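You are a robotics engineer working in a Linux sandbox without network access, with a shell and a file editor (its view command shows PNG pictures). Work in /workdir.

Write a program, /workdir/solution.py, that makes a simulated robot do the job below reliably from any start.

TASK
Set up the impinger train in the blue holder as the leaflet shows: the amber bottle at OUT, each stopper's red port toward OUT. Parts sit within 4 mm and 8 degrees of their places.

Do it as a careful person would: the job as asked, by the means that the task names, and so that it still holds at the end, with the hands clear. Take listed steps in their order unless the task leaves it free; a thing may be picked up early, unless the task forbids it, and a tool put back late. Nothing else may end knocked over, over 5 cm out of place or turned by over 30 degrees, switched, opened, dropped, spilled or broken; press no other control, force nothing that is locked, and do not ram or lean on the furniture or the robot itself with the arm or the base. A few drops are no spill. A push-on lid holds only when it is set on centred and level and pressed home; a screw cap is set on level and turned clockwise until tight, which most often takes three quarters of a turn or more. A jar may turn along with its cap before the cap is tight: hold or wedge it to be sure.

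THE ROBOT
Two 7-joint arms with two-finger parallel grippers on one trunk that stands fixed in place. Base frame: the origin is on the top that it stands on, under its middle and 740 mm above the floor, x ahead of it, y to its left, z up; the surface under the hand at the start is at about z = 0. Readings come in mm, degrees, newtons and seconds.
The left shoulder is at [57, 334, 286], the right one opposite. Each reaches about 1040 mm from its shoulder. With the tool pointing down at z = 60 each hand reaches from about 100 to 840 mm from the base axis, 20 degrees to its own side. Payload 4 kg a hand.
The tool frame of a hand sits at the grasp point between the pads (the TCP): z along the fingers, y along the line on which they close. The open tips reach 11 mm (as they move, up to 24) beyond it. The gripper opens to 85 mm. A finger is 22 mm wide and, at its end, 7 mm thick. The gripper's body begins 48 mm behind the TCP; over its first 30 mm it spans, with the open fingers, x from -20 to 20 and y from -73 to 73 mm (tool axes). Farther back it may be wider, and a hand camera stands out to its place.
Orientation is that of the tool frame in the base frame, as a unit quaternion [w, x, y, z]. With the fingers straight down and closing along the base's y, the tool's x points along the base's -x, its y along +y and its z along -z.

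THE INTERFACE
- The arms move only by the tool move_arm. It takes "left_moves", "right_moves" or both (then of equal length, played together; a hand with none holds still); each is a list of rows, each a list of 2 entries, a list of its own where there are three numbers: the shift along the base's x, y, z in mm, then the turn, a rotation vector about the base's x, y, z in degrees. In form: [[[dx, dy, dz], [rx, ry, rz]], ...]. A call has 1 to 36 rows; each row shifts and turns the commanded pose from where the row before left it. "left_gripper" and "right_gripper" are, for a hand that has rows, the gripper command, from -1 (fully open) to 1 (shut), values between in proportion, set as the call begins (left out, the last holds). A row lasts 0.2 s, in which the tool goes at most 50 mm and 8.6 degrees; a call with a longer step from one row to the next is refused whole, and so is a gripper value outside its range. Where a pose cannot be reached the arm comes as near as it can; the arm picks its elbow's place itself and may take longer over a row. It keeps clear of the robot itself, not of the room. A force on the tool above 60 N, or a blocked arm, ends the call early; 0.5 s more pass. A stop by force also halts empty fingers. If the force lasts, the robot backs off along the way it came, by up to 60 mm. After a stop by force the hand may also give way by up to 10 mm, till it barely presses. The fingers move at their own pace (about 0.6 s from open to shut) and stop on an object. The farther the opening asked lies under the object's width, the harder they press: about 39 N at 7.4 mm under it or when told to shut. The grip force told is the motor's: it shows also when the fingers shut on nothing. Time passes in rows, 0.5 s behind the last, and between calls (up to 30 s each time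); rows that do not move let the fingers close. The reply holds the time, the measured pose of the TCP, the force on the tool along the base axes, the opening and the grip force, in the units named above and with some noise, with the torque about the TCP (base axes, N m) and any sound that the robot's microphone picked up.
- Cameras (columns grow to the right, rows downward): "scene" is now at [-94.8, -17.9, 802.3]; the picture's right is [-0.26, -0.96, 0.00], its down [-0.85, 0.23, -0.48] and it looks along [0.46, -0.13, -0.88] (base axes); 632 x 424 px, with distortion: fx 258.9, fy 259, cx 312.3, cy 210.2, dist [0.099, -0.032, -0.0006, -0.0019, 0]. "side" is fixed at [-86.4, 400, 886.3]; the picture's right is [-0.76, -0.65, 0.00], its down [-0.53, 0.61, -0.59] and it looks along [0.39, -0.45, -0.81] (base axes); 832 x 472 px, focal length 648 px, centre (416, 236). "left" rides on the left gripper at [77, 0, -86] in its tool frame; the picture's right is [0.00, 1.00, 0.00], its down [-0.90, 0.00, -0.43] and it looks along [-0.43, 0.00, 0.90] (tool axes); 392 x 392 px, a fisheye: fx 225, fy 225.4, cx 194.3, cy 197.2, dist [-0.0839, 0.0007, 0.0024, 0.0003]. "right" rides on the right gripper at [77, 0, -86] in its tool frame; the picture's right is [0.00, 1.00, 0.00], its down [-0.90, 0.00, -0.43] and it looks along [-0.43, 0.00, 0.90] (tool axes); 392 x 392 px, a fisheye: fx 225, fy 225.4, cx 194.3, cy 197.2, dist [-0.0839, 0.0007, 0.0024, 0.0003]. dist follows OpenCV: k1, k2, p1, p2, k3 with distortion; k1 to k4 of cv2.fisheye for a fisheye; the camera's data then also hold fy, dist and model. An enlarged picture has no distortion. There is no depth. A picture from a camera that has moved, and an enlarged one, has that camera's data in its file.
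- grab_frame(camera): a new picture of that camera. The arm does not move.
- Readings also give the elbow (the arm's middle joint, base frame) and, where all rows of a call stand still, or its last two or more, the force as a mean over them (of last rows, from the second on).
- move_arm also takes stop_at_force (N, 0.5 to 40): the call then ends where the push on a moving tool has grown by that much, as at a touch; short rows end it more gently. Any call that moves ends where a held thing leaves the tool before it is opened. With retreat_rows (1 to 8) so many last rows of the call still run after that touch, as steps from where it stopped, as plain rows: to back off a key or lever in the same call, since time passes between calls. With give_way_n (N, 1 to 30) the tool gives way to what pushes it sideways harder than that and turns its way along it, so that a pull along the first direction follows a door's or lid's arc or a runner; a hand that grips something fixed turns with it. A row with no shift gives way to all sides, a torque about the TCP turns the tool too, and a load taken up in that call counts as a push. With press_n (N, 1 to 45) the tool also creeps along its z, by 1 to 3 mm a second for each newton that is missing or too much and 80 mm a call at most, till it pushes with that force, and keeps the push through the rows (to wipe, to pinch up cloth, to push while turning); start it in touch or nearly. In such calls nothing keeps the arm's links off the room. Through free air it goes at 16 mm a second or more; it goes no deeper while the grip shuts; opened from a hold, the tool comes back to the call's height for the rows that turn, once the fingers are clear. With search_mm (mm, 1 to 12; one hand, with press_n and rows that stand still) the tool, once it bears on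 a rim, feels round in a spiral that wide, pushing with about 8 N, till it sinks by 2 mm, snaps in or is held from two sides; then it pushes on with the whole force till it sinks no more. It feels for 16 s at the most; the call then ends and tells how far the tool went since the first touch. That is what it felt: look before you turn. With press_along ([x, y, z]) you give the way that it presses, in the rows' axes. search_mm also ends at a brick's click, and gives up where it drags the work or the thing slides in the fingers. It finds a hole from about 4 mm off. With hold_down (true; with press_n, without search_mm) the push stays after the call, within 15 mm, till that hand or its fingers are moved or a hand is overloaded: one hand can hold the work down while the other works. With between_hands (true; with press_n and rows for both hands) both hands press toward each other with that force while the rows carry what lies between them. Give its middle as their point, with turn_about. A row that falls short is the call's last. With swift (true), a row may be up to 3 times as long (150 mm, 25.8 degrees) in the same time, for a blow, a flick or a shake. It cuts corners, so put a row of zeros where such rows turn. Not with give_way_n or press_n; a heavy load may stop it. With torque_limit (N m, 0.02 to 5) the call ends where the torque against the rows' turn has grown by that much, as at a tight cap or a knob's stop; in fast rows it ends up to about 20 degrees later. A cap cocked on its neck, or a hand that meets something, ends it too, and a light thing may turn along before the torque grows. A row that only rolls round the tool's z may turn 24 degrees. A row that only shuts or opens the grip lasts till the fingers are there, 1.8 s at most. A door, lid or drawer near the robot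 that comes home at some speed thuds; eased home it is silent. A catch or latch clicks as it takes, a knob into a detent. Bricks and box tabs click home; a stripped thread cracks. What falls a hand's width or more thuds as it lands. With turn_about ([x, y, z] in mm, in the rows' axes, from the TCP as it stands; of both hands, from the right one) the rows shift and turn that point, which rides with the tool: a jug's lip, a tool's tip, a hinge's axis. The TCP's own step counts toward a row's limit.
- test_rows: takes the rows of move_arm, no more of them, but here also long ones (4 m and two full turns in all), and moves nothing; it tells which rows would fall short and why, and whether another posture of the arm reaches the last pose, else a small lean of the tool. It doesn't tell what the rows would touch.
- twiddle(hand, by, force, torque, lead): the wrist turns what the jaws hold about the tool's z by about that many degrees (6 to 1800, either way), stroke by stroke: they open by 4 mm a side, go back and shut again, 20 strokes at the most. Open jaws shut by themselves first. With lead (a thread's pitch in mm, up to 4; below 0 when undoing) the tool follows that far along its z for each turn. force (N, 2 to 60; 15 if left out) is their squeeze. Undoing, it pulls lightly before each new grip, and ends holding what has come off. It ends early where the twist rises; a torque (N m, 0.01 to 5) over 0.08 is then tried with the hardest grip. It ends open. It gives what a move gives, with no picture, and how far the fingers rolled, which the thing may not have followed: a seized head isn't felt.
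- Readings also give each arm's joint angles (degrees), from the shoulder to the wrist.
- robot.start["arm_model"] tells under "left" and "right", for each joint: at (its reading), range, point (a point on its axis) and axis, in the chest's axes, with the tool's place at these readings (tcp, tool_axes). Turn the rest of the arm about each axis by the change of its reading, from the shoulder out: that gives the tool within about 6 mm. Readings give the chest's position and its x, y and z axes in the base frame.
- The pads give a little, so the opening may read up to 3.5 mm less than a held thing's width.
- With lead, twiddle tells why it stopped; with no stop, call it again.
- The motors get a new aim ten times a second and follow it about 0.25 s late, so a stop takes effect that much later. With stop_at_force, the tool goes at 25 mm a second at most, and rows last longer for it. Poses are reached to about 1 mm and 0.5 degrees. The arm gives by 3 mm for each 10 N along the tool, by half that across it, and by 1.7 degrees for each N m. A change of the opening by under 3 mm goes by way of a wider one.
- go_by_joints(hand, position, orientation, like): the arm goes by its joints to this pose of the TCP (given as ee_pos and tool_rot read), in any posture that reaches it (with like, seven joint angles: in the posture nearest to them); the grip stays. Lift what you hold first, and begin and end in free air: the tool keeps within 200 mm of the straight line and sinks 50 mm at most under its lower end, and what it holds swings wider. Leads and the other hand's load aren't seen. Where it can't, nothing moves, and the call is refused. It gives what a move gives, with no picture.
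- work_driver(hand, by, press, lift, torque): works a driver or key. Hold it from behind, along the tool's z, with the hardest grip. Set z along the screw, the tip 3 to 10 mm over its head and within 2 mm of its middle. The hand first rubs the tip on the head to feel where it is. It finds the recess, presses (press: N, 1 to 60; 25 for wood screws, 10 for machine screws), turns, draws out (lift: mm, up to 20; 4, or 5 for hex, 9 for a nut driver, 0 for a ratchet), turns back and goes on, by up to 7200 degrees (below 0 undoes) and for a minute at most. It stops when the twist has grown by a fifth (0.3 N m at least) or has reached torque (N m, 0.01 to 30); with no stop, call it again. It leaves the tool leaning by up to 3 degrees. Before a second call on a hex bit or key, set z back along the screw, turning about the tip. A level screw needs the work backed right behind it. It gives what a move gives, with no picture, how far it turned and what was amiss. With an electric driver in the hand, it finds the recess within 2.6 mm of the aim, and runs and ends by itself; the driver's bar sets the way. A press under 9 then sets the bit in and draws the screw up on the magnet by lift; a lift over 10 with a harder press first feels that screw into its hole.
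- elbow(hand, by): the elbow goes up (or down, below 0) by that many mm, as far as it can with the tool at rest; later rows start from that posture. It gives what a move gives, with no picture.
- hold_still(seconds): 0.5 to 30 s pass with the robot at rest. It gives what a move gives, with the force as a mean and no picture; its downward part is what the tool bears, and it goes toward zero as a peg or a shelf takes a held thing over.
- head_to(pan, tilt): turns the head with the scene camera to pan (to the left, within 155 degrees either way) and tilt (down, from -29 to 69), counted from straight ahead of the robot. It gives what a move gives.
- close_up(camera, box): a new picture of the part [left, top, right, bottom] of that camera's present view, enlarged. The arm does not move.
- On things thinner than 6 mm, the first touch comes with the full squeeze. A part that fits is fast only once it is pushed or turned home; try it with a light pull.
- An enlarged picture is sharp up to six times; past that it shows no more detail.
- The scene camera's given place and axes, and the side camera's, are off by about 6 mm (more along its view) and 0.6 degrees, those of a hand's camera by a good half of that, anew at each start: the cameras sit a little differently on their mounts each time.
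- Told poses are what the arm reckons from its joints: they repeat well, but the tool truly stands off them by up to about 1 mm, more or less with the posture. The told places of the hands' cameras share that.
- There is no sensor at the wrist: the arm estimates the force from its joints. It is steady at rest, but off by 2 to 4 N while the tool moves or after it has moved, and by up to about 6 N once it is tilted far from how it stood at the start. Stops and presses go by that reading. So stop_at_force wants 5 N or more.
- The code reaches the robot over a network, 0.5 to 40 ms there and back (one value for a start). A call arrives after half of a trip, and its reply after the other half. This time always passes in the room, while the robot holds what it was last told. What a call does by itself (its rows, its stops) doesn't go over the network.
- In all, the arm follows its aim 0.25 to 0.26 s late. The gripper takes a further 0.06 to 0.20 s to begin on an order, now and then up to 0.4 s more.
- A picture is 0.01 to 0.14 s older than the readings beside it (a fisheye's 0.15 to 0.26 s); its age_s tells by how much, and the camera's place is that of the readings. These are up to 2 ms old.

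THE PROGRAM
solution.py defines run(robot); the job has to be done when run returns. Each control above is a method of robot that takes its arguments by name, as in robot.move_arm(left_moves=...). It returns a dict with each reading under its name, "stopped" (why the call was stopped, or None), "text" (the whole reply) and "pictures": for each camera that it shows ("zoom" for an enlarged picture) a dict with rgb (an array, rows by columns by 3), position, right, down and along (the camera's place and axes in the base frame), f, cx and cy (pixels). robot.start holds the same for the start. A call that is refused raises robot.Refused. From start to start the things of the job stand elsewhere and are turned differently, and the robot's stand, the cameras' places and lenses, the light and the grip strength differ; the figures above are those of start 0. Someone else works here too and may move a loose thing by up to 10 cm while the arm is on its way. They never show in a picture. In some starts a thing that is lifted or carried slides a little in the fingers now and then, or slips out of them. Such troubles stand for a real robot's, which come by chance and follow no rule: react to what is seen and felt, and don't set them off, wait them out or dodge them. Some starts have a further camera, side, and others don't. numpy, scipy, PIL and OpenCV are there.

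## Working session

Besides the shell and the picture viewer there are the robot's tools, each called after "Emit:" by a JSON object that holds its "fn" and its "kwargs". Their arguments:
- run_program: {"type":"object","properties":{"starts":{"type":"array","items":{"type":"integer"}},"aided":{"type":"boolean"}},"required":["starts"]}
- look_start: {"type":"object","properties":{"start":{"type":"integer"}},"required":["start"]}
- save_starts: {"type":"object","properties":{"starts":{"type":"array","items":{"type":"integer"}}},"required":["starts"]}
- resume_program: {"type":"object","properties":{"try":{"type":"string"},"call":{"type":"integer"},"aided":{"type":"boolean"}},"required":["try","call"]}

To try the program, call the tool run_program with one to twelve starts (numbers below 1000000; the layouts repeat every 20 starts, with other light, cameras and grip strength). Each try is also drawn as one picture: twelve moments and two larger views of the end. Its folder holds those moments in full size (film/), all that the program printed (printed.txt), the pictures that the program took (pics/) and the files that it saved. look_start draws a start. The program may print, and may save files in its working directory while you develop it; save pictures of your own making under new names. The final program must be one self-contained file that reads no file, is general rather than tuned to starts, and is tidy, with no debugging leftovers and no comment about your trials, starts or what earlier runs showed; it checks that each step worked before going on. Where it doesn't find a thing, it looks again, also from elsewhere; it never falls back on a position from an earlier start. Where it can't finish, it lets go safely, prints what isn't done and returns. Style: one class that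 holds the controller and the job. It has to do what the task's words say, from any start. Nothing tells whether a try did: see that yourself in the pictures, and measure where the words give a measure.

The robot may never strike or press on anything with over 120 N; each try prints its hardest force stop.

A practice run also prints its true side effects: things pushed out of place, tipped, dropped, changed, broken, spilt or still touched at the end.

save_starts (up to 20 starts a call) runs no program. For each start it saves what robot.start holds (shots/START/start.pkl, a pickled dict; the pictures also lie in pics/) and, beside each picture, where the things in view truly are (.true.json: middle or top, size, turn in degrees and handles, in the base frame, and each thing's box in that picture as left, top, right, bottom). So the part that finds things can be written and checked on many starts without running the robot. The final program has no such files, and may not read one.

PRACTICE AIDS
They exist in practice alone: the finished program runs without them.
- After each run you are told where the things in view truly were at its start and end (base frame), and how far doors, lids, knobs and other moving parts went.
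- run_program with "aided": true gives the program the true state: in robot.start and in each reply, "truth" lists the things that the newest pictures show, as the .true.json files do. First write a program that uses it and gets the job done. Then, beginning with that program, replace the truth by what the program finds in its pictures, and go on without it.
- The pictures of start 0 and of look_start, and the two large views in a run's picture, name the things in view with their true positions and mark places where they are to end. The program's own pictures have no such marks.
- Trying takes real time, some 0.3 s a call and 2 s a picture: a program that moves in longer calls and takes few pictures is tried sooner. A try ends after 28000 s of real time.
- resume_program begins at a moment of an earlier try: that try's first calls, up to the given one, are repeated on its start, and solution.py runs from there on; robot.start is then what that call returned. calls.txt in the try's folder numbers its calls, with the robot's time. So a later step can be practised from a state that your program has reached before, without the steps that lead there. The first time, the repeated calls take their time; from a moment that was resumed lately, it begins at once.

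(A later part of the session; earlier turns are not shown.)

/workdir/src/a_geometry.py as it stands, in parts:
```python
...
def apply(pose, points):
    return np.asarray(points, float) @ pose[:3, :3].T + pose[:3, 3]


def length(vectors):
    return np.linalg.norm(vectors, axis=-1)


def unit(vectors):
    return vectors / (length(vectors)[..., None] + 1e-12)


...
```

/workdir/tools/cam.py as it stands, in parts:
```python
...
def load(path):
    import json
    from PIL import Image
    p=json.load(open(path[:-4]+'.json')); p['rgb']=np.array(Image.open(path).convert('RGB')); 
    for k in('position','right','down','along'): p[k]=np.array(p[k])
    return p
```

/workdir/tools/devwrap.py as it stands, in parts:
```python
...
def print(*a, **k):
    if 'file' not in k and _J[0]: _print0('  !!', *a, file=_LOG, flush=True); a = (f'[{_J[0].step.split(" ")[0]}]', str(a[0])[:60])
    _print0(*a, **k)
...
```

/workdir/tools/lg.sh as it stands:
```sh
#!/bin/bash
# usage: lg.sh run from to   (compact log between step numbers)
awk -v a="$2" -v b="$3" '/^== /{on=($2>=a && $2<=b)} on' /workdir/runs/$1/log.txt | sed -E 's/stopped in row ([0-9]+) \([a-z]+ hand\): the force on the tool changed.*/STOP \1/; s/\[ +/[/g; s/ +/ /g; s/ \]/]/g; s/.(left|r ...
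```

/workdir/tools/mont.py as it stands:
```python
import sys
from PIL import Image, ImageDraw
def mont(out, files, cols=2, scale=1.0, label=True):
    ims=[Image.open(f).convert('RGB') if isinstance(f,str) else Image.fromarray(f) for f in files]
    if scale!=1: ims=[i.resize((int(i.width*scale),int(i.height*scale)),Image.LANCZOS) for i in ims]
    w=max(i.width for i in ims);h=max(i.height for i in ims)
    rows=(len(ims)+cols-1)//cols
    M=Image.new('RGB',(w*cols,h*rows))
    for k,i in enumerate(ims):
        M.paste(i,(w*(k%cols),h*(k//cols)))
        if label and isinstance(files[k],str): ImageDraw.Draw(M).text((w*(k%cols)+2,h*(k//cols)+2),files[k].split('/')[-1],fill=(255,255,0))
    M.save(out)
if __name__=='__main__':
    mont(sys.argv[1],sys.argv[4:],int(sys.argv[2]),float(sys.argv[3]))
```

Emit:
{"fn": "run_program", "kwargs": {"starts": [0,2,3,5,6,7,19,20], "aided": true}}

```text
start 0: the program ran to its end; ended at 825 s after 322 calls; force stops 0; side effects: none; picture: runs/008_start0/film.png
truly, at the start (base frame, mm): clear impinger bottle middle [170.0, 21.0, 50.0], turned -149.0 degrees; impinger stopper middle [450.0, 21.0, 20.0], turned -122.0 degrees; dip tube middle [285.0, 260.0, 64.0], turned 90.0 degrees; clear impinger bottle middle [260.0, 191.0, 50.0], turned -116.0 degrees; impinger stopper middle [371.0, 109.0, 20.0], turned 95.0 degrees; dip tube middle [325.0, 260.0, 64.0], turned 90.0 degrees; clear impinger bottle middle [256.0, 81.0, 50.0], turned 178.0 degrees; impinger stopper middle [237.0, -455.0, 20.0], turned -38.0 degrees; dip tube middle [365.0, 260.0, 64.0], turned 90.0 degrees; amber impinger bottle middle [399.0, 170.0, 50.0], turned 105.0 degrees; impinger stopper middle [347.0, -483.0, 20.0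], turned -150.0 degrees; dip tube middle [405.0, 260.0, 64.0], turned 90.0 degrees; glass bend middle [385.0, -56.0, 20.0], turned 86.0 degrees; glass bend middle [430.0, -183.0, 20.0], turned -110.0 degrees; glass bend middle [450.0, -537.0, 20.0], turned -137.0 degrees; inlet filter middle [445.0, -62.0, 23.0], turned 58.0 degrees
truly, at the end (base frame, mm): clear impinger bottle middle [315.0, -79.0, 56.0], turned -150.0 degrees; impinger stopper middle [315.0, -80.0, 114.0], turned -90.0 degrees; dip tube middle [285.0, 260.0, 64.0], turned 90.0 degrees; clear impinger bottle middle [315.0, -141.0, 56.0], turned -26.0 degrees; impinger stopper middle [315.0, -18.0, 114.0], turned -91.0 degrees; dip tube middle [325.0, 261.0, 105.0], turned 103.0 degrees; clear impinger bottle middle [315.0, -17.0, 56.0], turned -63.0 degrees; impinger stopper middle [316.0, -204.0, 114.0], turned -90.0 degrees; dip tube middle [316.0, -10.0, 76.0], turned 0.0 degrees; amber impinger bottle middle [315.0, -203.0, 56.0], turned 61.0 degrees; impinger stopper middle [316.0, -141.0, 114.0], turned -91.0 degrees; dip tube middle [315.0, -72.0, 76.0], turned 0.0 degrees; glass bend middle [385.0, -56.0, 20.0], turned 86.0 degrees; glass bend middle [430.0, -183.0, 20.0], turned -110.0 degrees; glass bend middle [450.0, -537.0, 20.0], turned -137.0 degrees; inlet filter middle [445.0, -62.0, 23.0], turned 58.0 degrees
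[8] the dip tube does not go in
[9] the dip tube does not go in
[9] the dip tube does not go in
[9] the dip tube does not go in
[9] the dip tube does not go in
[10] the dip tube does not go in
[10] the dip tube does not go in
[10] the dip tube does not go in
[10] the dip tube does not go in
[10] the dip tube does not go in
[10] the dip tube does not go in
[10] the dip tube does not go in
[10] the dip tube does not go in
[10] not done: dip tube, dip tube, glass bend, glass bend, glass

start 2: the program ran to its end; ended at 988 s after 391 calls; force stops 0; side effects: none; picture: runs/008_start2/film.png
truly, at the start (base frame, mm): clear impinger bottle middle [224.0, 392.0, 50.0], turned -155.0 degrees; impinger stopper middle [425.0, 294.0, 20.0], turned -175.0 degrees; dip tube middle [285.0, 460.0, 64.0], turned 90.0 degrees; clear impinger bottle middle [240.0, 301.0, 50.0], turned -144.0 degrees; impinger stopper middle [527.0, 402.0, 20.0], turned -159.0 degrees; dip tube middle [325.0, 460.0, 64.0], turned 90.0 degrees; clear impinger bottle middle [430.0, 206.0, 50.0], turned 115.0 degrees; impinger stopper middle [211.0, -242.0, 20.0], turned -124.0 degrees; dip tube middle [365.0, 460.0, 64.0], turned 90.0 degrees; amber impinger bottle middle [323.0, 327.0, 50.0], turned -48.0 degrees; impinger stopper middle [404.0, -347.0, 20.0], turned -145.0 degrees; dip tube middle [405.0, 460.0, 64.0], turned 90.0 degrees; glass bend middle [192.0, -346.0, 20.0], turned -79.0 degrees; glass bend middle [211.0, -157.0, 20.0], turned -114.0 degrees; glass bend middle [493.0, -166.0, 20.0], turned 144.0 degrees; inlet filter middle [245.0, 186.0, 23.0], turned 128.0 degrees
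truly, at the end (base frame, mm): clear impinger bottle middle [316.0, 59.0, 56.0], turned -169.0 degrees; impinger stopper middle [316.0, 182.0, 114.0], turned -89.0 degrees; dip tube middle [316.0, 4.0, 76.0], turned -4.0 degrees; clear impinger bottle middle [315.0, 121.0, 56.0], turned -15.0 degrees; impinger stopper middle [316.0, 58.0, 114.0], turned -91.0 degrees; dip tube middle [316.0, 190.0, 76.0], turned 0.0 degrees; clear impinger bottle middle [315.0, 183.0, 56.0], turned -136.0 degrees; impinger stopper middle [315.0, -4.0, 114.0], turned -90.0 degrees; dip tube middle [315.0, 129.0, 76.0], turned 1.0 degrees; amber impinger bottle middle [316.0, -3.0, 56.0], turned -168.0 degrees; impinger stopper middle [315.0, 120.0, 114.0], turned -88.0 degrees; dip tube middle [316.0, 67.0, 76.0], turned 1.0 degrees; glass bend middle [192.0, -348.0, 20.0], turned -79.0 degrees; glass bend middle [315.0, 151.0, 142.0], turned -91.0 degrees; glass bend middle [315.0, 90.0, 142.0], turned 92.0 degrees; inlet filter middle [245.0, 186.0, 23.0], turned 128.0 degrees
[1] the clear bottle left the fingers
[6] the stopper is not where it was
[6] the stopper slid in the fingers
[12] the glass bend slid in the fingers
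[13] the glass bend does not go in
[13] the glass bend slid in the fingers
[14] the glass bend does not go in
[14] the glass bend does not go in
[14] the glass bend does not go in
[14] the glass bend does not go in
[14] the glass bend does not go in
[14] the glass bend does not go in
[14] the glass bend does not go in
[14] the glass bend does not go in
[14] not done: glass bend, inlet filter, hose barb

start 3: the program ran to its end; ended at 968 s after 363 calls; force stops 0; side effects: none; picture: runs/008_start3/film.png
truly, at the start (base frame, mm): clear impinger bottle middle [157.0, -355.0, 50.0], turned 135.0 degrees; impinger stopper middle [444.0, -279.0, 20.0], turned -175.0 degrees; dip tube middle [285.0, -40.0, 64.0], turned 90.0 degrees; clear impinger bottle middle [241.0, -97.0, 50.0], turned -123.0 degrees; impinger stopper middle [438.0, -171.0, 20.0], turned -42.0 degrees; dip tube middle [325.0, -40.0, 64.0], turned 90.0 degrees; clear impinger bottle middle [382.0, -260.0, 50.0], turned 179.0 degrees; impinger stopper middle [341.0, -727.0, 20.0], turned -133.0 degrees; dip tube middle [365.0, -40.0, 64.0], turned 90.0 degrees; amber impinger bottle middle [371.0, -188.0, 50.0], turned 100.0 degrees; impinger stopper middle [471.0, -844.0, 20.0], turned -125.0 degrees; dip tube middle [405.0, -40.0, 64.0], turned 90.0 degrees; glass bend middle [125.0, -573.0, 20.0], turned 13.0 degrees; glass bend middle [413.0, -545.0, 20.0], turned -125.0 degrees; glass bend middle [399.0, -820.0, 20.0], turned 73.0 degrees; inlet filter middle [93.0, -811.0, 23.0], turned 168.0 degrees
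truly, at the end (base frame, mm): clear impinger bottle middle [315.0, -441.0, 56.0], turned 151.0 degrees; impinger stopper middle [316.0, -317.0, 114.0], turned -89.0 degrees; dip tube middle [316.0, -309.0, 76.0], turned 18.0 degrees; clear impinger bottle middle [315.0, -317.0, 56.0], turned 177.0 degrees; impinger stopper middle [316.0, -504.0, 114.0], turned -92.0 degrees; dip tube middle [315.0, -372.0, 76.0], turned 63.0 degrees; clear impinger bottle middle [315.0, -379.0, 56.0], turned 30.0 degrees; impinger stopper middle [315.0, -380.0, 114.0], turned -90.0 degrees; dip tube middle [316.0, -434.0, 76.0], turned -179.0 degrees; amber impinger bottle middle [316.0, -503.0, 56.0], turned 71.0 degrees; impinger stopper middle [316.0, -442.0, 114.0], turned -89.0 degrees; dip tube middle [316.0, -496.0, 76.0], turned 1.0 degrees; glass bend middle [316.0, -472.0, 142.0], turned 89.0 degrees; glass bend middle [316.0, -349.0, 142.0], turned -91.0 degrees; glass bend middle [316.0, -411.0, 142.0], turned 92.0 degrees; inlet filter middle [316.0, -309.0, 145.0], turned 163.0 degrees
[7] the stopper slid in the fingers
[12] the glass bend slid in the fingers
[13] the glass bend slid in the fingers
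[16] the fingers cannot get at the hose barb
[16] the fingers cannot get at the hose barb
[16] the fingers cannot get at the hose barb
[16] the fingers cannot get at the hose barb
[16] the fingers cannot get at the hose barb
[16] the fingers cannot get at the hose barb
[16] the fingers cannot get at the hose barb
[16] the fingers cannot get at the hose barb
[16] not done: hose barb

start 5: the program ran to its end; ended at 1114 s after 419 calls; force stops 0; side effects: trn bend is still touched; picture: runs/008_start5/film.png
truly, at the start (base frame, mm): clear impinger bottle middle [82.0, -82.0, 50.0], turned -20.0 degrees; impinger stopper middle [340.0, -13.0, 20.0], turned 2.0 degrees; dip tube middle [285.0, 160.0, 64.0], turned 90.0 degrees; clear impinger bottle middle [191.0, 104.0, 50.0], turned 7.0 degrees; impinger stopper middle [419.0, 13.0, 20.0], turned -4.0 degrees; dip tube middle [325.0, 160.0, 64.0], turned 90.0 degrees; clear impinger bottle middle [205.0, -33.0, 50.0], turned -2.0 degrees; impinger stopper middle [117.0, -440.0, 20.0], turned 38.0 degrees; dip tube middle [365.0, 160.0, 64.0], turned 90.0 degrees; amber impinger bottle middle [283.0, 73.0, 50.0], turned -67.0 degrees; impinger stopper middle [476.0, -539.0, 20.0], turned 83.0 degrees; dip tube middle [405.0, 160.0, 64.0], turned 90.0 degrees; glass bend middle [121.0, -626.0, 20.0], turned -119.0 degrees; glass bend middle [158.0, -351.0, 20.0], turned -11.0 degrees; glass bend middle [253.0, -270.0, 5.0], turned 160.0 degrees; inlet filter middle [238.0, -152.0, 23.0], turned -77.0 degrees
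truly, at the end (base frame, mm): clear impinger bottle middle [315.0, -179.0, 56.0], turned 78.0 degrees; impinger stopper middle [316.0, -118.0, 114.0], turned -95.0 degrees; dip tube middle [317.0, -109.0, 76.0], turned 166.0 degrees; clear impinger bottle middle [315.0, -241.0, 56.0], turned -113.0 degrees; impinger stopper middle [405.0, 85.0, 19.0], turned 137.0 degrees; dip tube middle [431.0, 103.0, 12.0], turned -38.0 degrees; clear impinger bottle middle [315.0, -117.0, 56.0], turned 84.0 degrees; impinger stopper middle [316.0, -304.0, 114.0], turned -91.0 degrees; dip tube middle [316.0, -233.0, 76.0], turned 180.0 degrees; amber impinger bottle middle [316.0, -303.0, 56.0], turned 52.0 degrees; impinger stopper middle [316.0, -241.0, 114.0], turned -91.0 degrees; dip tube middle [317.0, -295.0, 76.0], turned -180.0 degrees; glass bend middle [347.0, 124.0, 6.0], turned -27.0 degrees; glass bend middle [301.0, 617.0, 393.0], turned -40.0 degrees; glass bend middle [253.0, -270.0, 5.0], turned 160.0 degrees; inlet filter middle [238.0, -152.0, 23.0], turned -77.0 degrees
[0] the clear bottle does not go in
[3] the amber bottle does not go in
[3] the amber bottle does not go in
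[3] the amber bottle does not go in
[4] the stopper does not go in
[5] the stopper does not go in
[5] the stopper does not go in
[5] the stopper does not go in
[5] the stopper does not go in
[13] the arm fell short
[13] the arm fell short
[13] the fingers cannot get at the glass bend
[13] the fingers did not get the glass bend
[13] the fingers cannot get at the glass bend
[13] the glass bend slid in the fingers
[13] the socket for the glass bend does not show
[13] the socket for the glass bend does not show
[13] the arm fell short
[13] the arm fell short
[13] the arm fell short
[13] not done: glass bend, glass bend, inlet filter, hose barb

start 6: the program ran to its end; ended at 905 s after 370 calls; force stops 0; side effects: trn bend is still touched; picture: runs/008_start6/film.png
truly, at the start (base frame, mm): clear impinger bottle middle [207.0, 28.0, 50.0], turned 166.0 degrees; impinger stopper middle [400.0, 168.0, 20.0], turned -122.0 degrees; dip tube middle [285.0, 260.0, 64.0], turned 90.0 degrees; clear impinger bottle middle [119.0, 171.0, 50.0], turned -109.0 degrees; impinger stopper middle [549.0, 178.0, 20.0], turned -94.0 degrees; dip tube middle [325.0, 260.0, 64.0], turned 90.0 degrees; clear impinger bottle middle [382.0, 99.0, 50.0], turned 2.0 degrees; impinger stopper middle [201.0, -446.0, 20.0], turned 81.0 degrees; dip tube middle [365.0, 260.0, 64.0], turned 90.0 degrees; amber impinger bottle middle [189.0, 177.0, 50.0], turned -93.0 degrees; impinger stopper middle [378.0, -480.0, 20.0], turned -41.0 degrees; dip tube middle [405.0, 260.0, 64.0], turned 90.0 degrees; glass bend middle [438.0, -399.0, 20.0], turned -7.0 degrees; glass bend middle [159.0, -335.0, 20.0], turned 63.0 degrees; glass bend middle [387.0, -39.0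, 20.0], turned 116.0 degrees; inlet filter middle [188.0, -149.0, 23.0], turned -167.0 degrees
truly, at the end (base frame, mm): clear impinger bottle middle [315.0, -18.0, 56.0], turned -74.0 degrees; impinger stopper middle [315.0, -18.0, 114.0], turned -90.0 degrees; dip tube middle [314.0, -196.0, 76.0], turned -179.0 degrees; clear impinger bottle middle [315.0, -142.0, 56.0], turned 12.0 degrees; impinger stopper middle [315.0, -142.0, 114.0], turned -88.0 degrees; dip tube middle [315.0, -133.0, 76.0], turned 5.0 degrees; clear impinger bottle middle [315.0, -79.0, 56.0], turned -116.0 degrees; impinger stopper middle [315.0, -204.0, 114.0], turned -90.0 degrees; dip tube middle [316.0, -10.0, 76.0], turned 0.0 degrees; amber impinger bottle middle [315.0, -203.0, 56.0], turned -33.0 degrees; impinger stopper middle [315.0, -79.0, 114.0], turned -91.0 degrees; dip tube middle [315.0, -71.0, 76.0], turned 1.0 degrees; glass bend middle [315.0, -49.0, 142.0], turned -90.0 degrees; glass bend middle [300.0, 616.0, 394.0], turned -40.0 degrees; glass bend middle [315.0, -110.0, 142.0], turned 90.0 degrees; inlet filter middle [188.0, -149.0, 23.0], turned -167.0 degrees
[14] the glass bend does not go in
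[14] the glass bend does not go in
[14] the glass bend does not go in
[14] the glass bend does not go in
[14] the glass bend does not go in
[14] the glass bend does not go in
[14] the glass bend does not go in
[14] the glass bend does not go in
[14] the arm fell short
[14] the arm fell short
[14] the arm fell short
[14] not done: glass bend, inlet filter, hose barb

start 7: the program ran to its end; ended at 866 s after 365 calls; force stops 0; side effects: none; picture: runs/008_start7/film.png
truly, at the start (base frame, mm): clear impinger bottle middle [174.0, 151.0, 50.0], turned -161.0 degrees; impinger stopper middle [396.0, 47.0, 20.0], turned -92.0 degrees; dip tube middle [285.0, 260.0, 64.0], turned 90.0 degrees; clear impinger bottle middle [148.0, 260.0, 50.0], turned 96.0 degrees; impinger stopper middle [370.0, 180.0, 20.0], turned -110.0 degrees; dip tube middle [325.0, 260.0, 64.0], turned 90.0 degrees; clear impinger bottle middle [236.0, -3.0, 50.0], turned -132.0 degrees; impinger stopper middle [221.0, -466.0, 20.0], turned 19.0 degrees; dip tube middle [365.0, 260.0, 64.0], turned 90.0 degrees; amber impinger bottle middle [265.0, 126.0, 50.0], turned -89.0 degrees; impinger stopper middle [431.0, -516.0, 20.0], turned 175.0 degrees; dip tube middle [405.0, 260.0, 64.0], turned 90.0 degrees; glass bend middle [569.0, -374.0, 20.0], turned 37.0 degrees; glass bend middle [152.0, -395.0, 20.0], turned 49.0 degrees; glass bend middle [231.0, -107.0, 20.0], turned 164.0 degrees; inlet filter middle [461.0, -90.0, 23.0], turned 38.0 degrees
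truly, at the end (base frame, mm): clear impinger bottle middle [316.0, -79.0, 56.0], turned -42.0 degrees; impinger stopper middle [315.0, -80.0, 114.0], turned -92.0 degrees; dip tube middle [316.0, -133.0, 76.0], turned 0.0 degrees; clear impinger bottle middle [316.0, -141.0, 56.0], turned 97.0 degrees; impinger stopper middle [315.0, -18.0, 114.0], turned -89.0 degrees; dip tube middle [326.0, 260.0, 64.0], turned 90.0 degrees; clear impinger bottle middle [315.0, -17.0, 56.0], turned -28.0 degrees; impinger stopper middle [316.0, -204.0, 114.0], turned -89.0 degrees; dip tube middle [315.0, -10.0, 76.0], turned 0.0 degrees; amber impinger bottle middle [316.0, -203.0, 56.0], turned 15.0 degrees; impinger stopper middle [316.0, -141.0, 114.0], turned -91.0 degrees; dip tube middle [316.0, -72.0, 76.0], turned 0.0 degrees; glass bend middle [569.0, -374.0, 20.0], turned 37.0 degrees; glass bend middle [152.0, -395.0, 20.0], turned 49.0 degrees; glass bend middle [231.0, -107.0, 20.0], turned 164.0 degrees; inlet filter middle [461.0, -90.0, 23.0], turned 38.0 degrees
[3] the amber bottle does not go in
[3] the amber bottle does not go in
[3] the amber bottle does not go in
[3] the amber bottle does not go in
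[3] the amber bottle does not go in
[3] the amber bottle does not go in
[9] the dip tube does not go in
[9] the dip tube does not go in
[9] the dip tube does not go in
[10] the dip tube does not go in
[11] the dip tube does not go in
[11] the dip tube does not go in
[11] the dip tube does not go in
[11] the dip tube does not go in
[11] the dip tube does not go in
[11] the dip tube does not go in
[11] the dip tube does not go in
[11] the dip tube does not go in
[11] not done: dip tube, glass bend, glass bend, glass bend, inle

start 19: the program ran to its end; ended at 2097 s after 487 calls; force stops 0; side effects: none; picture: runs/008_start19/film.png
truly, at the start (base frame, mm): clear impinger bottle middle [117.0, -3.0, 50.0], turned -88.0 degrees; impinger stopper middle [433.0, -55.0, 20.0], turned -116.0 degrees; dip tube middle [285.0, 360.0, 64.0], turned 90.0 degrees; clear impinger bottle middle [125.0, 174.0, 50.0], turned -134.0 degrees; impinger stopper middle [455.0, 244.0, 20.0], turned 130.0 degrees; dip tube middle [325.0, 360.0, 64.0], turned 90.0 degrees; clear impinger bottle middle [409.0, 148.0, 50.0], turned -168.0 degrees; impinger stopper middle [160.0, -321.0, 20.0], turned 77.0 degrees; dip tube middle [365.0, 360.0, 64.0], turned 90.0 degrees; amber impinger bottle middle [282.0, 178.0, 50.0], turned 147.0 degrees; impinger stopper middle [199.0, -255.0, 20.0], turned -164.0 degrees; dip tube middle [405.0, 360.0, 64.0], turned 90.0 degrees; glass bend middle [380.0, -330.0, 20.0], turned 7.0 degrees; glass bend middle [363.0, -109.0, 20.0], turned 72.0 degrees; glass bend middle [483.0, -389.0, 20.0], turned -132.0 degrees; inlet filter middle [414.0, -179.0, 11.0], turned 90.0 degrees
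truly, at the end (base frame, mm): clear impinger bottle middle [315.0, 83.0, 56.0], turned 2.0 degrees; impinger stopper middle [315.0, -102.0, 114.0], turned -95.0 degrees; dip tube middle [315.0, -94.0, 76.0], turned -2.0 degrees; clear impinger bottle middle [316.0, -41.0, 56.0], turned -15.0 degrees; impinger stopper middle [316.0, 82.0, 114.0], turned -88.0 degrees; dip tube middle [316.0, -33.0, 76.0], turned 1.0 degrees; clear impinger bottle middle [315.0, 21.0, 56.0], turned -109.0 degrees; impinger stopper middle [316.0, -41.0, 114.0], turned -91.0 degrees; dip tube middle [316.0, 90.0, 76.0], turned 5.0 degrees; amber impinger bottle middle [315.0, -103.0, 56.0], turned -95.0 degrees; impinger stopper middle [316.0, 21.0, 114.0], turned -89.0 degrees; dip tube middle [316.0, 29.0, 76.0], turned 0.0 degrees; glass bend middle [315.0, -73.0, 142.0], turned -92.0 degrees; glass bend middle [316.0, -10.0, 142.0], turned 90.0 degrees; glass bend middle [316.0, 51.0, 142.0], turned -90.0 degrees; inlet filter middle [414.0, -179.0, 11.0], turned 90.0 degrees
[11] the dip tube does not go in
[12] the glass bend does not go in
[15] the fingers cannot get at the inlet filter
[15] the fingers cannot get at the inlet filter
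[15] the fingers cannot get at the inlet filter
[15] the fingers cannot get at the inlet filter
[15] the fingers cannot get at the inlet filter
[15] the fingers cannot get at the inlet filter
[15] the fingers cannot get at the inlet filter
[15] the fingers cannot get at the inlet filter
[15] not done: inlet filter, hose barb

start 20: the program ran to its end; ended at 758 s after 312 calls; force stops 0; side effects: none; picture: runs/008_start20/film.png
truly, at the start (base frame, mm): clear impinger bottle middle [170.0, 21.0, 50.0], turned -149.0 degrees; impinger stopper middle [450.0, 21.0, 20.0], turned -122.0 degrees; dip tube middle [285.0, 260.0, 64.0], turned 90.0 degrees; clear impinger bottle middle [260.0, 191.0, 50.0], turned -116.0 degrees; impinger stopper middle [371.0, 109.0, 20.0], turned 95.0 degrees; dip tube middle [325.0, 260.0, 64.0], turned 90.0 degrees; clear impinger bottle middle [256.0, 81.0, 50.0], turned 178.0 degrees; impinger stopper middle [237.0, -455.0, 20.0], turned -38.0 degrees; dip tube middle [365.0, 260.0, 64.0], turned 90.0 degrees; amber impinger bottle middle [399.0, 170.0, 50.0], turned 105.0 degrees; impinger stopper middle [347.0, -483.0, 20.0], turned -150.0 degrees; dip tube middle [405.0, 260.0, 64.0], turned 90.0 degrees; glass bend middle [385.0, -56.0, 20.0], turned 86.0 degrees; glass bend middle [430.0, -183.0, 20.0], turned -110.0 degrees; glass bend middle [450.0, -537.0, 20.0], turned -137.0 degrees; inlet filter middle [445.0, -62.0, 23.0], turned 58.0 degrees
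truly, at the end (base frame, mm): clear impinger bottle middle [315.0, -79.0, 56.0], turned -29.0 degrees; impinger stopper middle [314.0, -141.0, 114.0], turned -94.0 degrees; dip tube middle [315.0, -71.0, 76.0], turned 0.0 degrees; clear impinger bottle middle [315.0, -141.0, 56.0], turned 146.0 degrees; impinger stopper middle [315.0, -18.0, 114.0], turned -91.0 degrees; dip tube middle [315.0, -133.0, 76.0], turned 1.0 degrees; clear impinger bottle middle [315.0, -17.0, 56.0], turned -129.0 degrees; impinger stopper middle [316.0, -204.0, 114.0], turned -89.0 degrees; dip tube middle [315.0, -10.0, 76.0], turned 0.0 degrees; amber impinger bottle middle [316.0, -203.0, 56.0], turned -165.0 degrees; impinger stopper middle [315.0, -79.0, 114.0], turned -90.0 degrees; dip tube middle [405.0, 261.0, 64.0], turned 112.0 degrees; glass bend middle [385.0, -56.0, 20.0], turned 86.0 degrees; glass bend middle [430.0, -183.0, 20.0], turned -110.0 degrees; glass bend middle [450.0, -537.0, 20.0], turned -137.0 degrees; inlet filter middle [445.0, -62.0, 23.0], turned 58.0 degrees
[0] the clear bottle slid in the fingers
[10] the dip tube does not go in
[11] the dip tube does not go in
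[11] the dip tube does not go in
[11] the dip tube does not go in
[11] the dip tube does not go in
[11] the dip tube does not go in
[11] the dip tube does not go in
[11] the dip tube does not go in
[11] the dip tube does not go in
[11] not done: dip tube, glass bend, glass bend, glass bend, inle
```

```bash
cd /workdir; grep -h END runs/008_*/log.txt; tools/lg.sh 008_start0 9 9 | cut -c1-190 | head -50; tools/lg.sh 008_start7 3 3 | cut -c1-190 | sed -n 10,36p
```

```text
END real 1736 cpu 126
END real 3748 cpu 1308
END real 1945 cpu 205
END real 1658 cpu 111
END real 1958 cpu 292
END real 2059 cpu 257
END real 1849 cpu 120
END real 1822 cpu 104
== 9 fill dip tube try 1 real 1121 cpu 102
221 t546 l 14 [69.3 269.8 97.4] {g-0.41} -> [385.5 258.9 282.3] F [-1 -0.1 0.7] w 60.0 0.0 
 note #222 dip(325,260):53 dip(405,260):49 dip(285,259):38
 take dip tube [405 259.7 6] left cost 39 lean 0/0 w 14
223 t551 l 6 [19.4 0.8 -110] {g0.34} -> [405 259.2 172.2] F [-1.2 0.6 0.1] w 28.0 0.0 
 fit #224 grip head s 0.69 d [-0.2 -0.5 0] r [0 0 0] c [404.9 259.2 64] err [-0.1 -0.8 0] yaw 0.0/90.0 tilt 0.0/0
225 t554 l 12 [-0.1 -0.3 -39.9] {saf9} -> [404.8 259.3 132.4] F [-2.2 0.4 -0.1] w 28.0 0.1 
 fit #226 grip head s 0.65 d [0.5 0.2 0] r [0 0 0] c [405.3 259.4 64] err [0.3 -0.6 0] yaw 0.0/90.0 tilt 0.0/0
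227 t555 l 4 [0 0 0] {g0.88} -> [404.9 259.5 132.6] F [-2.5 0.9 0.8] w 14.1 27.5 
228 t559 l 14 [0 0 135] -> [404.8 259 267.3] F [-0.2 2.5 0.5] w 14.1 27.4 
229 t562 l 14 [-90 -284.4 22.2] -> [314.8 -25.4 288.9] F [-0.5 0.4 -1.5] w 14.1 27.5 
 fit #230 check_grip dip tube s 0.66 d [0.9 0.3 -2.4] r [-0.6 0.1 0] c [315.1 -25.2 217.9] err [0.1 0.8 -2.1] yaw -90.0/0.0 tilt 0.7/1
 fit #230 aim stopper s 0.80 d [-0.3 0.1 0] r [0 0 1.2] c [315.3 -79.8 114] err [0.3 -0.8 0] yaw -88.4/-90.0 tilt 0.0/0
231 t567 l 22 [1 -46.6 -37.4] {saf9} -> [315.4 -71.7 251.7] F [-1.6 2 -0.5] w 14.1 27.4 
 fit #232 check_grip dip tube s 0.51 d [-0.2 -0.7 -0.4] r [0.2 0.1 0] c [315.6 -71.6 180.3] err [0.6 0.4 -2.7] yaw -90.4/0.0 tilt 0.2/0
 fit #232 check_grip* dip tube s 0.51 d [-0.3 -0.7 -0.2] r [0.2 0.1 0] c [315.6 -71.7 180.4] err [0.6 0.3 -2.6] yaw -90.4/0.0 tilt 0.2/0
 fit #232 aim stopper s 0.69 d [0 -0.1 0] r [0 0 -1.2] c [315 -79.9 114] err [0 -0.9 0] yaw -89.5/-90.0 tilt 0.0/0
233 t576 l 36 [-0.9 0.1 -111.5] {saf12} -> [315.1 -72.7 144.7] F [-3.8 2 7.9] w 14.1 27.7 
 !! the dip tube does not go in
234 t578 l 11 [0 0 125.3] -> [315 -71.9 265.2] F [-0.1 2.1 -0.1] w 14.1 27.4 
== 9 fill dip tube try 2 real 1197 cpu 108
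235 t580 l 4 [-0.3 46.2 27.2] -> [313.7 -25.6 293] F [-1.4 0.5 0.3] w 14.1 26.8 
 fit #236 check_grip dip tube s 0.65 d [0.8 0.3 -0.7] r [0 0.1 0] c [313.7 -24.6 220.8] err [0.7 1.4 -3.2] yaw -90.0/0.0 tilt 0.2/0
 fit #236 aim stopper s 0.81 d [0.7 -0.8 0] r [0 0 2] c [314.5 -80.6 114] err [0.5 -0.6 0] yaw -87.5/-89.0 tilt 0.0/0
237 t585 l 23 [0.2 -47.5 -39.4] {saf9} -> [314.7 -73.3 252.6] F [-1.2 0.7 -2] w 14.1 27.6 
 fit #238 check_grip dip tube s 0.58 d [-0.5 -0.4 0.8] r [0.1 -0.1 0] c [314.9 -72.8 181.2] err [0.9 1.2 -2.8] yaw -90.0/0.0 tilt 0.2/0
 fit #238 check_grip* dip tube s 0.58 d [-1.1 -0.4 1.5] r [0.1 -0.2 0] c [314.9 -73.2 181.9] err [0.9 0.8 -2.1] yaw -90.0/0.0 tilt 0.2/0
 fit #238 aim stopper s 0.70 d [-0.4 0.4 0] r [0 0 -1.1] c [314.7 -80.2 114] err [0.7 -0.2 0] yaw -88.6/-89.0 tilt 0.0/0
239 t593 l 36 [-0.3 1 -112.6] {saf12} -> [314.2 -72.6 144.8] F [-1.5 3.6 10.4] w 14.1 27.2 
 !! the dip tube does not go in
240 t596 l 11 [0 0 125.2] -> [313.9 -72.4 265.7] F [-2.3 1.5 0.3] w 14.1 27.5 
== 9 fill dip tube try 3 real 1241 cpu 108
241 t597 l 4 [0.3 46.1 26.7] -> [314.3 -26.2 292.2] F [-1.4 1 1.3] w 14.1 27.6 
 fit #242 check_grip dip tube s 0.66 d [0.6 0.1 -0.6] r [0 0.1 0] c [314.6 -24.9 220.2] err [0.6 1.1 -3.8] yaw -90.0/0.0 tilt 0.0/0
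 fit #242 aim stopper s 0.80 d [0.4 0.6 0] r [0 0 -0.3] c [315.3 -80.6 114] err [0.3 -0.6 0] yaw -89.0/-90.0 tilt 0.0/0
243 t603 l 23 [0.7 -47.1 -39.3] {saf9} -> [315.4 -72.8 252.3] F [-0.2 1.6 -0.3] w 14.1 27.0 
 fit #244 check_grip dip tube s 0.51 d [-0.7 0.4 0.6] r [0.1 -0.2 0] c [315.3 -72.1 181] err [0.3 0.9 -3] yaw -90.1/0.0 tilt 0.2/0
 fit #244 check_grip* dip tube s 0.51 d [-1 0.4 1] r [0.1 -0.2 0] c [315.3 -72.4 181.4] err [0.3 0.6 -2.6] yaw -90.1/0.0 tilt 0.3/0
 fit #244 aim stopper s 0.71 d [-0.2 -0.2 0] r [0 0 -0.8] c [315 -80.4 114] err [0 -0.4 0] yaw -89.8/-90.0 tilt 0.0/0
245 t611 l 36 [-0.1 0.8 -112.4] {saf12} -> [315.3 -72.6 144.7] F [-2.4 2.7 10.1] w 14.1 28.0 
 !! the dip tube does not go in
246 t614 l 11 [0 0 125.3] -> [315.3 -72.3 265.6] F [-1.4 0.5 1.8] w 14.1 27.6 
== 9 fill dip tube try 4 real 1279 cpu 109
247 t615 l 4 [-0.4 45.9 26.7] -> [314.3 -26.2 292] F [-1 -0.2 0.2] w 14.1 27.4 
 fit #248 check_grip dip tube s 0.65 d [0.5 0.1 -0.6] r [-0.1 0.1 0] c [314.3 -25.6 220.1] err [0.3 1.4 -2.9] yaw -89.8/0.0 tilt 0.4/0
 fit #248 aim stopper s 0.82 d [0.2 0.1 0] r [0 0 -0.6] c [315 -80.6 114] err [0 -0.6 0] yaw -90.4/-90.0 tilt 0.0/0
249 t620 l 22 [0.4 -46.8 -39.3] {saf9} -> [315.2 -73.2 252.6] F [-1.5 -1.1 1] w 14.1 27.4 
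 fit #250 check_grip dip tube s 0.55 d [-0.5 0.2 0.7] r [0.1 -0.1 0] c [314.9 -73 181.4] err [-0.1 1 -2.6] yaw -89.8/0.0 tilt 0.2/0
 fit #250 check_grip* dip tube s 0.54 d [-0.9 0.2 1.2] r [0.1 -0.2 0] c [314.9 -73.3 181.8] err [-0.1 0.7 -2.2] yaw -89.8/0.0 tilt 0.1/0
 fit #250 aim stopper s 0.70 d [-0.3 -0.1 0] r [0 0 0.3] c [315 -80.3 114] err [0 -0.3 0] yaw -90.1/-90.0 tilt 0.0/0
117 t269 l 4 [0 0 0] {g0.36} -> [264.8 126.4 88.2] F [-0.1 -1.9 2.2] w 35.9 33.3 
118 t270 l 6 [0 0 40] -> [264.9 127.3 128.1] F [0.5 -2.4 0.9] w 35.9 33.0 
119 t276 l 26 [49.1 -329.5 38.4] -> [313.9 -202.5 166.5] F [0.7 -2.1 -0.1] w 35.9 32.9 
 fit #120 check_grip amber bottle s 0.73 d [1.7 -0.1 -0.3] r [-0.2 -0.3 0] c [313.7 -201.1 128] err [-0.3 1.9 -1] yaw 104.7/16.0 tilt 0.6/0
 fit #120 aim holder s 0.55 d [-2 0.8 0] r [0 0 0.2] c [314.7 -108.4 20] yaw -89.9 tilt 0.0
121 t279 l 10 [1.2 0.3 -29.8] {saf9} -> [315.1 -202.5 136.3] F [-0.4 -1.6 0.2] w 35.9 32.5 
 fit #122 check_grip amber bottle s 0.76 d [0.3 -0.2 -0.1] r [0 -0.1 0] c [315 -201.1 97.7] err [0 1.9 -0.3] yaw 104.7/16.0 tilt 0.1/0
 fit #122 aim holder s 0.62 d [-0.3 0.3 0] r [0 0 -0.1] c [315.1 -108.1 20] yaw -90.0 tilt 0.0
123 t284 l 23 [0.1 -0.1 -48.8] {saf12} -> [314.9 -203 93.9] F [-1.9 0.9 10.4] w 35.9 33.0 
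 !! the amber bottle does not go in
124 t287 l 12 [0 0 130] -> [314.8 -202.3 217] F [1.2 0.2 -0.9] w 35.9 33.0 
== 3 fill amber bottle try 2 real 624 cpu 65
125 t289 l 4 [0.4 -0.2 -50.4] -> [315.8 -202.4 166.7] F [0.4 0.5 2.2] w 35.9 33.1 
 fit #126 check_grip amber bottle s 0.74 d [-0.5 0.4 0] r [0 -0.3 0] c [315.4 -201.4 128.1] err [-0.6 1.6 -0.9] yaw 104.7/16.0 tilt 0.5/0
 fit #126 aim holder s 0.55 d [0.5 -0.6 0] r [0 0 0.1] c [314.3 -108.7 20] yaw -89.9 tilt 0.0
127 t292 l 10 [-0.6 0.1 -30] {saf9} -> [314.8 -202.3 136.7] F [0.5 1.3 0.1] w 35.9 32.8 
 fit #128 check_grip amber bottle s 0.75 d [-0.2 -0.2 0.5] r [0.1 -0.3 0] c [314.9 -201.8 98.5] err [-0.1 1.2 -0.5] yaw 104.7/16.0 tilt 0.1/0
 fit #128 aim holder s 0.61 d [-0.3 0.4 0] r [0 0 -0.1] c [314.8 -108.3 20] yaw -90.0 tilt 0.0
129 t297 l 23 [0 0.6 -49.5] {saf12} -> [315.3 -202.6 93.8] F [-3.8 -0.7 10.3] w 35.9 32.9 
 !! the amber bottle does not go in
130 t300 l 12 [0 0 130] -> [314.9 -201.8 217.6] F [-0.9 0 -0.4] w 35.9 32.9 
== 3 fill amber bottle try 3 real 650 cpu 66
131 t301 l 4 [-0.1 0 -51.4] -> [314.8 -201.7 166] F [-0.8 -0.9 0.8] w 35.9 32.5 
 fit #132 check_grip amber bottle s 0.75 d [0.1 -0.2 -0.3] r [-0.2 0 0] c [314.8 -201.2 127.6] err [-0.2 1.8 -0.4] yaw 105.3/16.0 tilt 0.2/1
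 fit #132 aim holder s 0.58 d [0 0.6 0] r [0 0 0.1] c [315.3 -108.3 20] yaw -89.9 tilt 0.0
133 t304 l 10 [0.5 -0.2 -29.7] {saf9} -> [315 -202.2 135.6] F [0.1 -1.4 0.6] w 35.9 33.4 
 fit #134 check_grip amber bottle s 0.74 d [-0.1 0.1 0.1] r [0.1 -0.1 0] c [315 -201.7 97.3] err [0 1.3 -0.7] yaw 105.3/16.0 tilt 0.2/1
```

```bash
cd /workdir && cat > tools/pushes.py <<'E'
exec(open('tools/dev.py').read())
from collections import defaultdict
KEY={'clear bottle':'clear','amber bottle':'amber','dip tube':'dip','glass bend':'bend','inlet filter':'filter','hose barb':'barb','fitted':'stopper','head':'dip'}
def err(f,calls):
    key=KEY.get(f['name'],f['name']); c=apply(f['pose'],[0,0,{'clear':50,'amber':50,'dip':58,'filter':23,'barb':23}.get(key,20)])
    T=[t for t in calls[f['n'][-1]][3].get('truth',[]) if key in t['name']]
    if not T: return np.full(3,np.nan)
    e=min((c-t['centre'] for t in T),key=length); return e if length(e)<8 else np.full(3,np.nan)
if __name__=='__main__':
  S=defaultdict(list)
  for run in sorted(glob.glob(f'runs/{sys.argv[1]}_*')):
    D=pickle.load(open(run+'/dev.pkl','rb')); calls={c[0]:c for c in D['calls']}
    first={}
    for f in D['fits']:
        if f['name']=='note': continue
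        k=(f['step'],f['who'],f['name']); i=first[k]=first.get(k,-1)+1
        if 'try 1' in f['step'] and '*' not in f['who']:
            e=err(f,calls); cam=f['tool'][:3,0]; e2=[e@unit(cam*[1,1,0]),e@np.cross(Z,unit(cam*[1,1,0])),e[2]]
            S[(f['who'],f['name'],min(i,3))].append([f['score'],*e2])
  for k in sorted(S):
    a=np.array(S[k]); print(f'{k[0][:10]:10} {k[1][:8]:8} {k[2]} n{len(a):3} s {np.percentile(a[:,0],[0,10,50]).round(2)} err {np.nanmean(a[:,1:],0).round(1)} sd {np.nanstd(a[:,1:],0).round(1)}')
E
python3 tools/pushes.py 008 2>/dev/null; for s in 0 2 3 5 6 7 19 20; do echo -n "$s: "; awk '/^== /{k=substr($4,1,1) $2} /stop_at_force.: 12/{st=($0~/stopped in row/)?"S":"-"; match($0,/F \[[^]]*\]/); split(substr($0,RSTART+3,RLENGTH-4),a," "); printf " %s%s%.0f",k,st,a[3]} /search_mm/{printf "*"}' runs/008_start$s/log.txt; echo; done
```

```text
aim        amber bo 0 n  7 s [0.66 0.66 0.73] err [-0.4  0.1 -0. ] sd [0.6 0.7 0. ]
aim        amber bo 1 n  7 s [0.59 0.67 0.73] err [-0.3  0.  -0. ] sd [0.8 0.5 0. ]
aim        clear bo 0 n 23 s [0.58 0.64 0.72] err [-0.4  0.2  0. ] sd [0.9 0.8 0. ]
aim        clear bo 1 n 23 s [0.63 0.65 0.67] err [-0.3 -0.1  0. ] sd [0.9 0.9 0. ]
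aim        fitted   0 n 10 s [0.6  0.61 0.64] err [ 0.5 -0.6  0. ] sd [0.5 0.8 0. ]
aim        fitted   1 n 10 s [0.58 0.72 0.78] err [ 0.5 -0.4  0. ] sd [0.7 1.  0. ]
aim        fitted   2 n  9 s [0.29 0.29 0.32] err [ 0.2 -0.7  0. ] sd [0.7 0.8 0. ]
aim        fitted   3 n  9 s [0.66 0.66 0.68] err [ 0.4 -0.2  0. ] sd [0.6 0.8 0. ]
aim        holder   0 n 30 s [0.55 0.57 0.87] err [nan nan nan] sd [nan nan nan]
aim        holder   1 n 30 s [0.56 0.61 0.74] err [nan nan nan] sd [nan nan nan]
aim        stopper  0 n 31 s [0.66 0.77 0.86] err [-0.2 -0.1 -0.1] sd [1.2 0.8 0.5]
aim        stopper  1 n 31 s [0.46 0.69 0.76] err [-0.2 -0.3 -0.1] sd [1.1 0.8 0.5]
check_grip amber bo 0 n  8 s [0.71 0.72 0.74] err [-0.7  0.1 -0.4] sd [0.8 0.9 0.5]
check_grip amber bo 1 n  8 s [0.71 0.72 0.75] err [-0.7  0.  -0.1] sd [0.7 0.7 0.6]
check_grip clear bo 0 n 23 s [0.23 0.48 0.54] err [-1.  -0.2  0.1] sd [0.9 0.7 0.7]
check_grip clear bo 1 n 22 s [0.5  0.52 0.56] err [-0.9 -0.2  0.1] sd [1.  0.9 0.5]
check_grip dip tube 0 n 31 s [0.5  0.53 0.65] err [-1.1 -0.2 -1.4] sd [1.  0.8 0.5]
check_grip dip tube 1 n 31 s [0.51 0.53 0.56] err [-0.9 -0.2 -1.5] sd [0.9 0.8 0.5]
check_grip glass be 0 n 13 s [0.38 0.44 0.6 ] err [-0.9 -0.7 -1.4] sd [1.  1.4 0.8]
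check_grip glass be 1 n  9 s [0.57 0.57 0.61] err [-0.4 -0.4 -1.5] sd [0.6 1.1 0.6]
check_grip inlet fi 0 n  1 s [0.58 0.58 0.58] err [-0.8 -1.4  0.1] sd [0. 0. 0.]
check_grip inlet fi 1 n  1 s [0.55 0.55 0.55] err [-0.4 -2.1  0.4] sd [0. 0. 0.]
check_grip stopper  0 n 31 s [0.56 0.61 0.68] err [-1.6 -0.2 -1.2] sd [0.9 0.8 0.8]
check_grip stopper  1 n 30 s [0.56 0.63 0.65] err [-1.2 -0.1 -0.6] sd [0.9 0.7 0.8]
grip       amber bo 0 n  8 s [0.64 0.69 0.72] err [-0.5 -0.5 -0. ] sd [1.  0.8 0. ]
grip       amber bo 1 n  8 s [0.61 0.61 0.66] err [-0.4 -0.5 -0. ] sd [1.1 0.8 0. ]
grip       clear bo 0 n 24 s [0.47 0.51 0.59] err [-0.5 -0.1  0. ] sd [0.8 1.1 0. ]
grip       clear bo 1 n 24 s [0.43 0.48 0.52] err [-0.4 -0.   0. ] sd [0.8 1.  0. ]
grip       glass be 0 n 13 s [0.62 0.63 0.66] err [-0.2 -0.3 -0. ] sd [0.8 0.7 0. ]
grip       glass be 1 n 13 s [0.61 0.62 0.65] err [-0.  -0.3 -0. ] sd [0.8 0.6 0. ]
grip       head     0 n 31 s [0.66 0.68 0.74] err [-0.5 -0.  -0. ] sd [0.8 1.  0. ]
grip       head     1 n 31 s [0.59 0.65 0.71] err [-0.4  0.  -0. ] sd [0.7 1.  0. ]
grip       inlet fi 0 n  1 s [0.71 0.71 0.71] err [-1.2  0.1  0. ] sd [0. 0. 0.]
grip       inlet fi 1 n  1 s [0.62 0.62 0.62] err [-1.5  0.3  0. ] sd [0. 0. 0.]
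grip       stopper  0 n 32 s [0.09 0.71 0.76] err [-0.7 -0.1  0. ] sd [1.1 0.8 0. ]
grip       stopper  1 n 31 s [0.63 0.64 0.67] err [-0.7 -0.1 -0. ] sd [1.2 0.8 0. ]
shows_seat amber bo 0 n  6 s [0.7  0.73 0.79] err [ 0.4 -0.   0. ] sd [1.1 0.8 0. ]
shows_seat clear bo 0 n 21 s [0.53 0.61 0.67] err [-0.3 -0.3  0. ] sd [0.9 0.6 0. ]
shows_seat glass be 0 n  5 s [0.64 0.64 0.67] err [ 0.2 -0.1  0. ] sd [0.4 0.9 0. ]
shows_seat head     0 n 22 s [0.57 0.62 0.66] err [ 0.  -0.4  0. ] sd [0.9 0.7 0. ]
shows_seat inlet fi 0 n  1 s [0.66 0.66 0.66] err [-0.7 -1.6  0. ] sd [0. 0. 0.]
shows_seat stopper  0 n 28 s [0.44 0.69 0.74] err [-0.8 -0.2 -0.1] sd [1.1 0.8 0.6]
shows_seat stopper  1 n  1 s [0.48 0.48 0.48] err [-2.4  0.7 -3. ] sd [0. 0. 0.]
0:  c0S0 c1S-1* c2S3 a3S-1* s4S0 s5S1 s6S2 s7S2 d8-10 d8S1 d9-8 d9-10 d9-10 d9-10 d9S2 d10-9 d10-9 d10-9 d10-9 d10-9 d10-9 d10-8 d10-10
2:  c0S2 c1S0 c2S1 a3S2 s4S1 s5S0 s6S2 s7S1 d8S1 d9S1 d10S2 d11S1 g12S2 g13-10 g13S1 g14-9 g14-10 g14-10 g14-8 g14-11 g14-9 g14-10 g14-12
3:  c0S2 c1S1* c2S2* a3S2 s4S3 s5S0 s6S2 s7S2 d8S3 d9S2 d10S2 d11S2 g12S3 g13S2 g14S2 i15S3
5:  c0-10 c0S0 c1S2 c2S1 a3-10 a3-11 a3-8 a3S2 s4-12 s4S2 s5-10 s5-11 s5-10 s5-9 s5S2 s6S0 s7S2 d8S0 d9S0 d10S1 d11S1 g12S2
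6:  c0S1 c1S-1* c2S3 a3S3 s4S3 s5S2 s6S1 s7S4 d8S2 d9S2 d10S2 d11S3 g12S3 g13S2 g14-10 g14-9 g14-10 g14-9 g14-8 g14-8 g14-9 g14-10
7:  c0S2 c1S4 c2S4 a3-10 a3-10 a3-10 a3-10 a3-10 a3-10 a3S2 s4S2 s5S3 s6S2 s7S4 d8S3 d9-12 d9-10 d9-10 d9S3 d10-11 d10S2 d11-11 d11-10 d11-10 d11-11 d11-6 d11-9 d11-12 d11-10
19:  c0S1 c1S0 c2S2 a3S1 s4S2 s5S1 s6S-0 s7S0 d8S-0 d9S1 d10S2 d11-11 d11S1 g12-10 g12S1 g13S2 g14S2
20:  c0S-1* c1S2 c2S1* a3S1 s4S2 s5S1 s6S3 s7S-0 d8S2 d9S1 d10-10 d10S0 d11-10 d11-10 d11-9 d11-8 d11-9 d11-10 d11-9 d11-9
```

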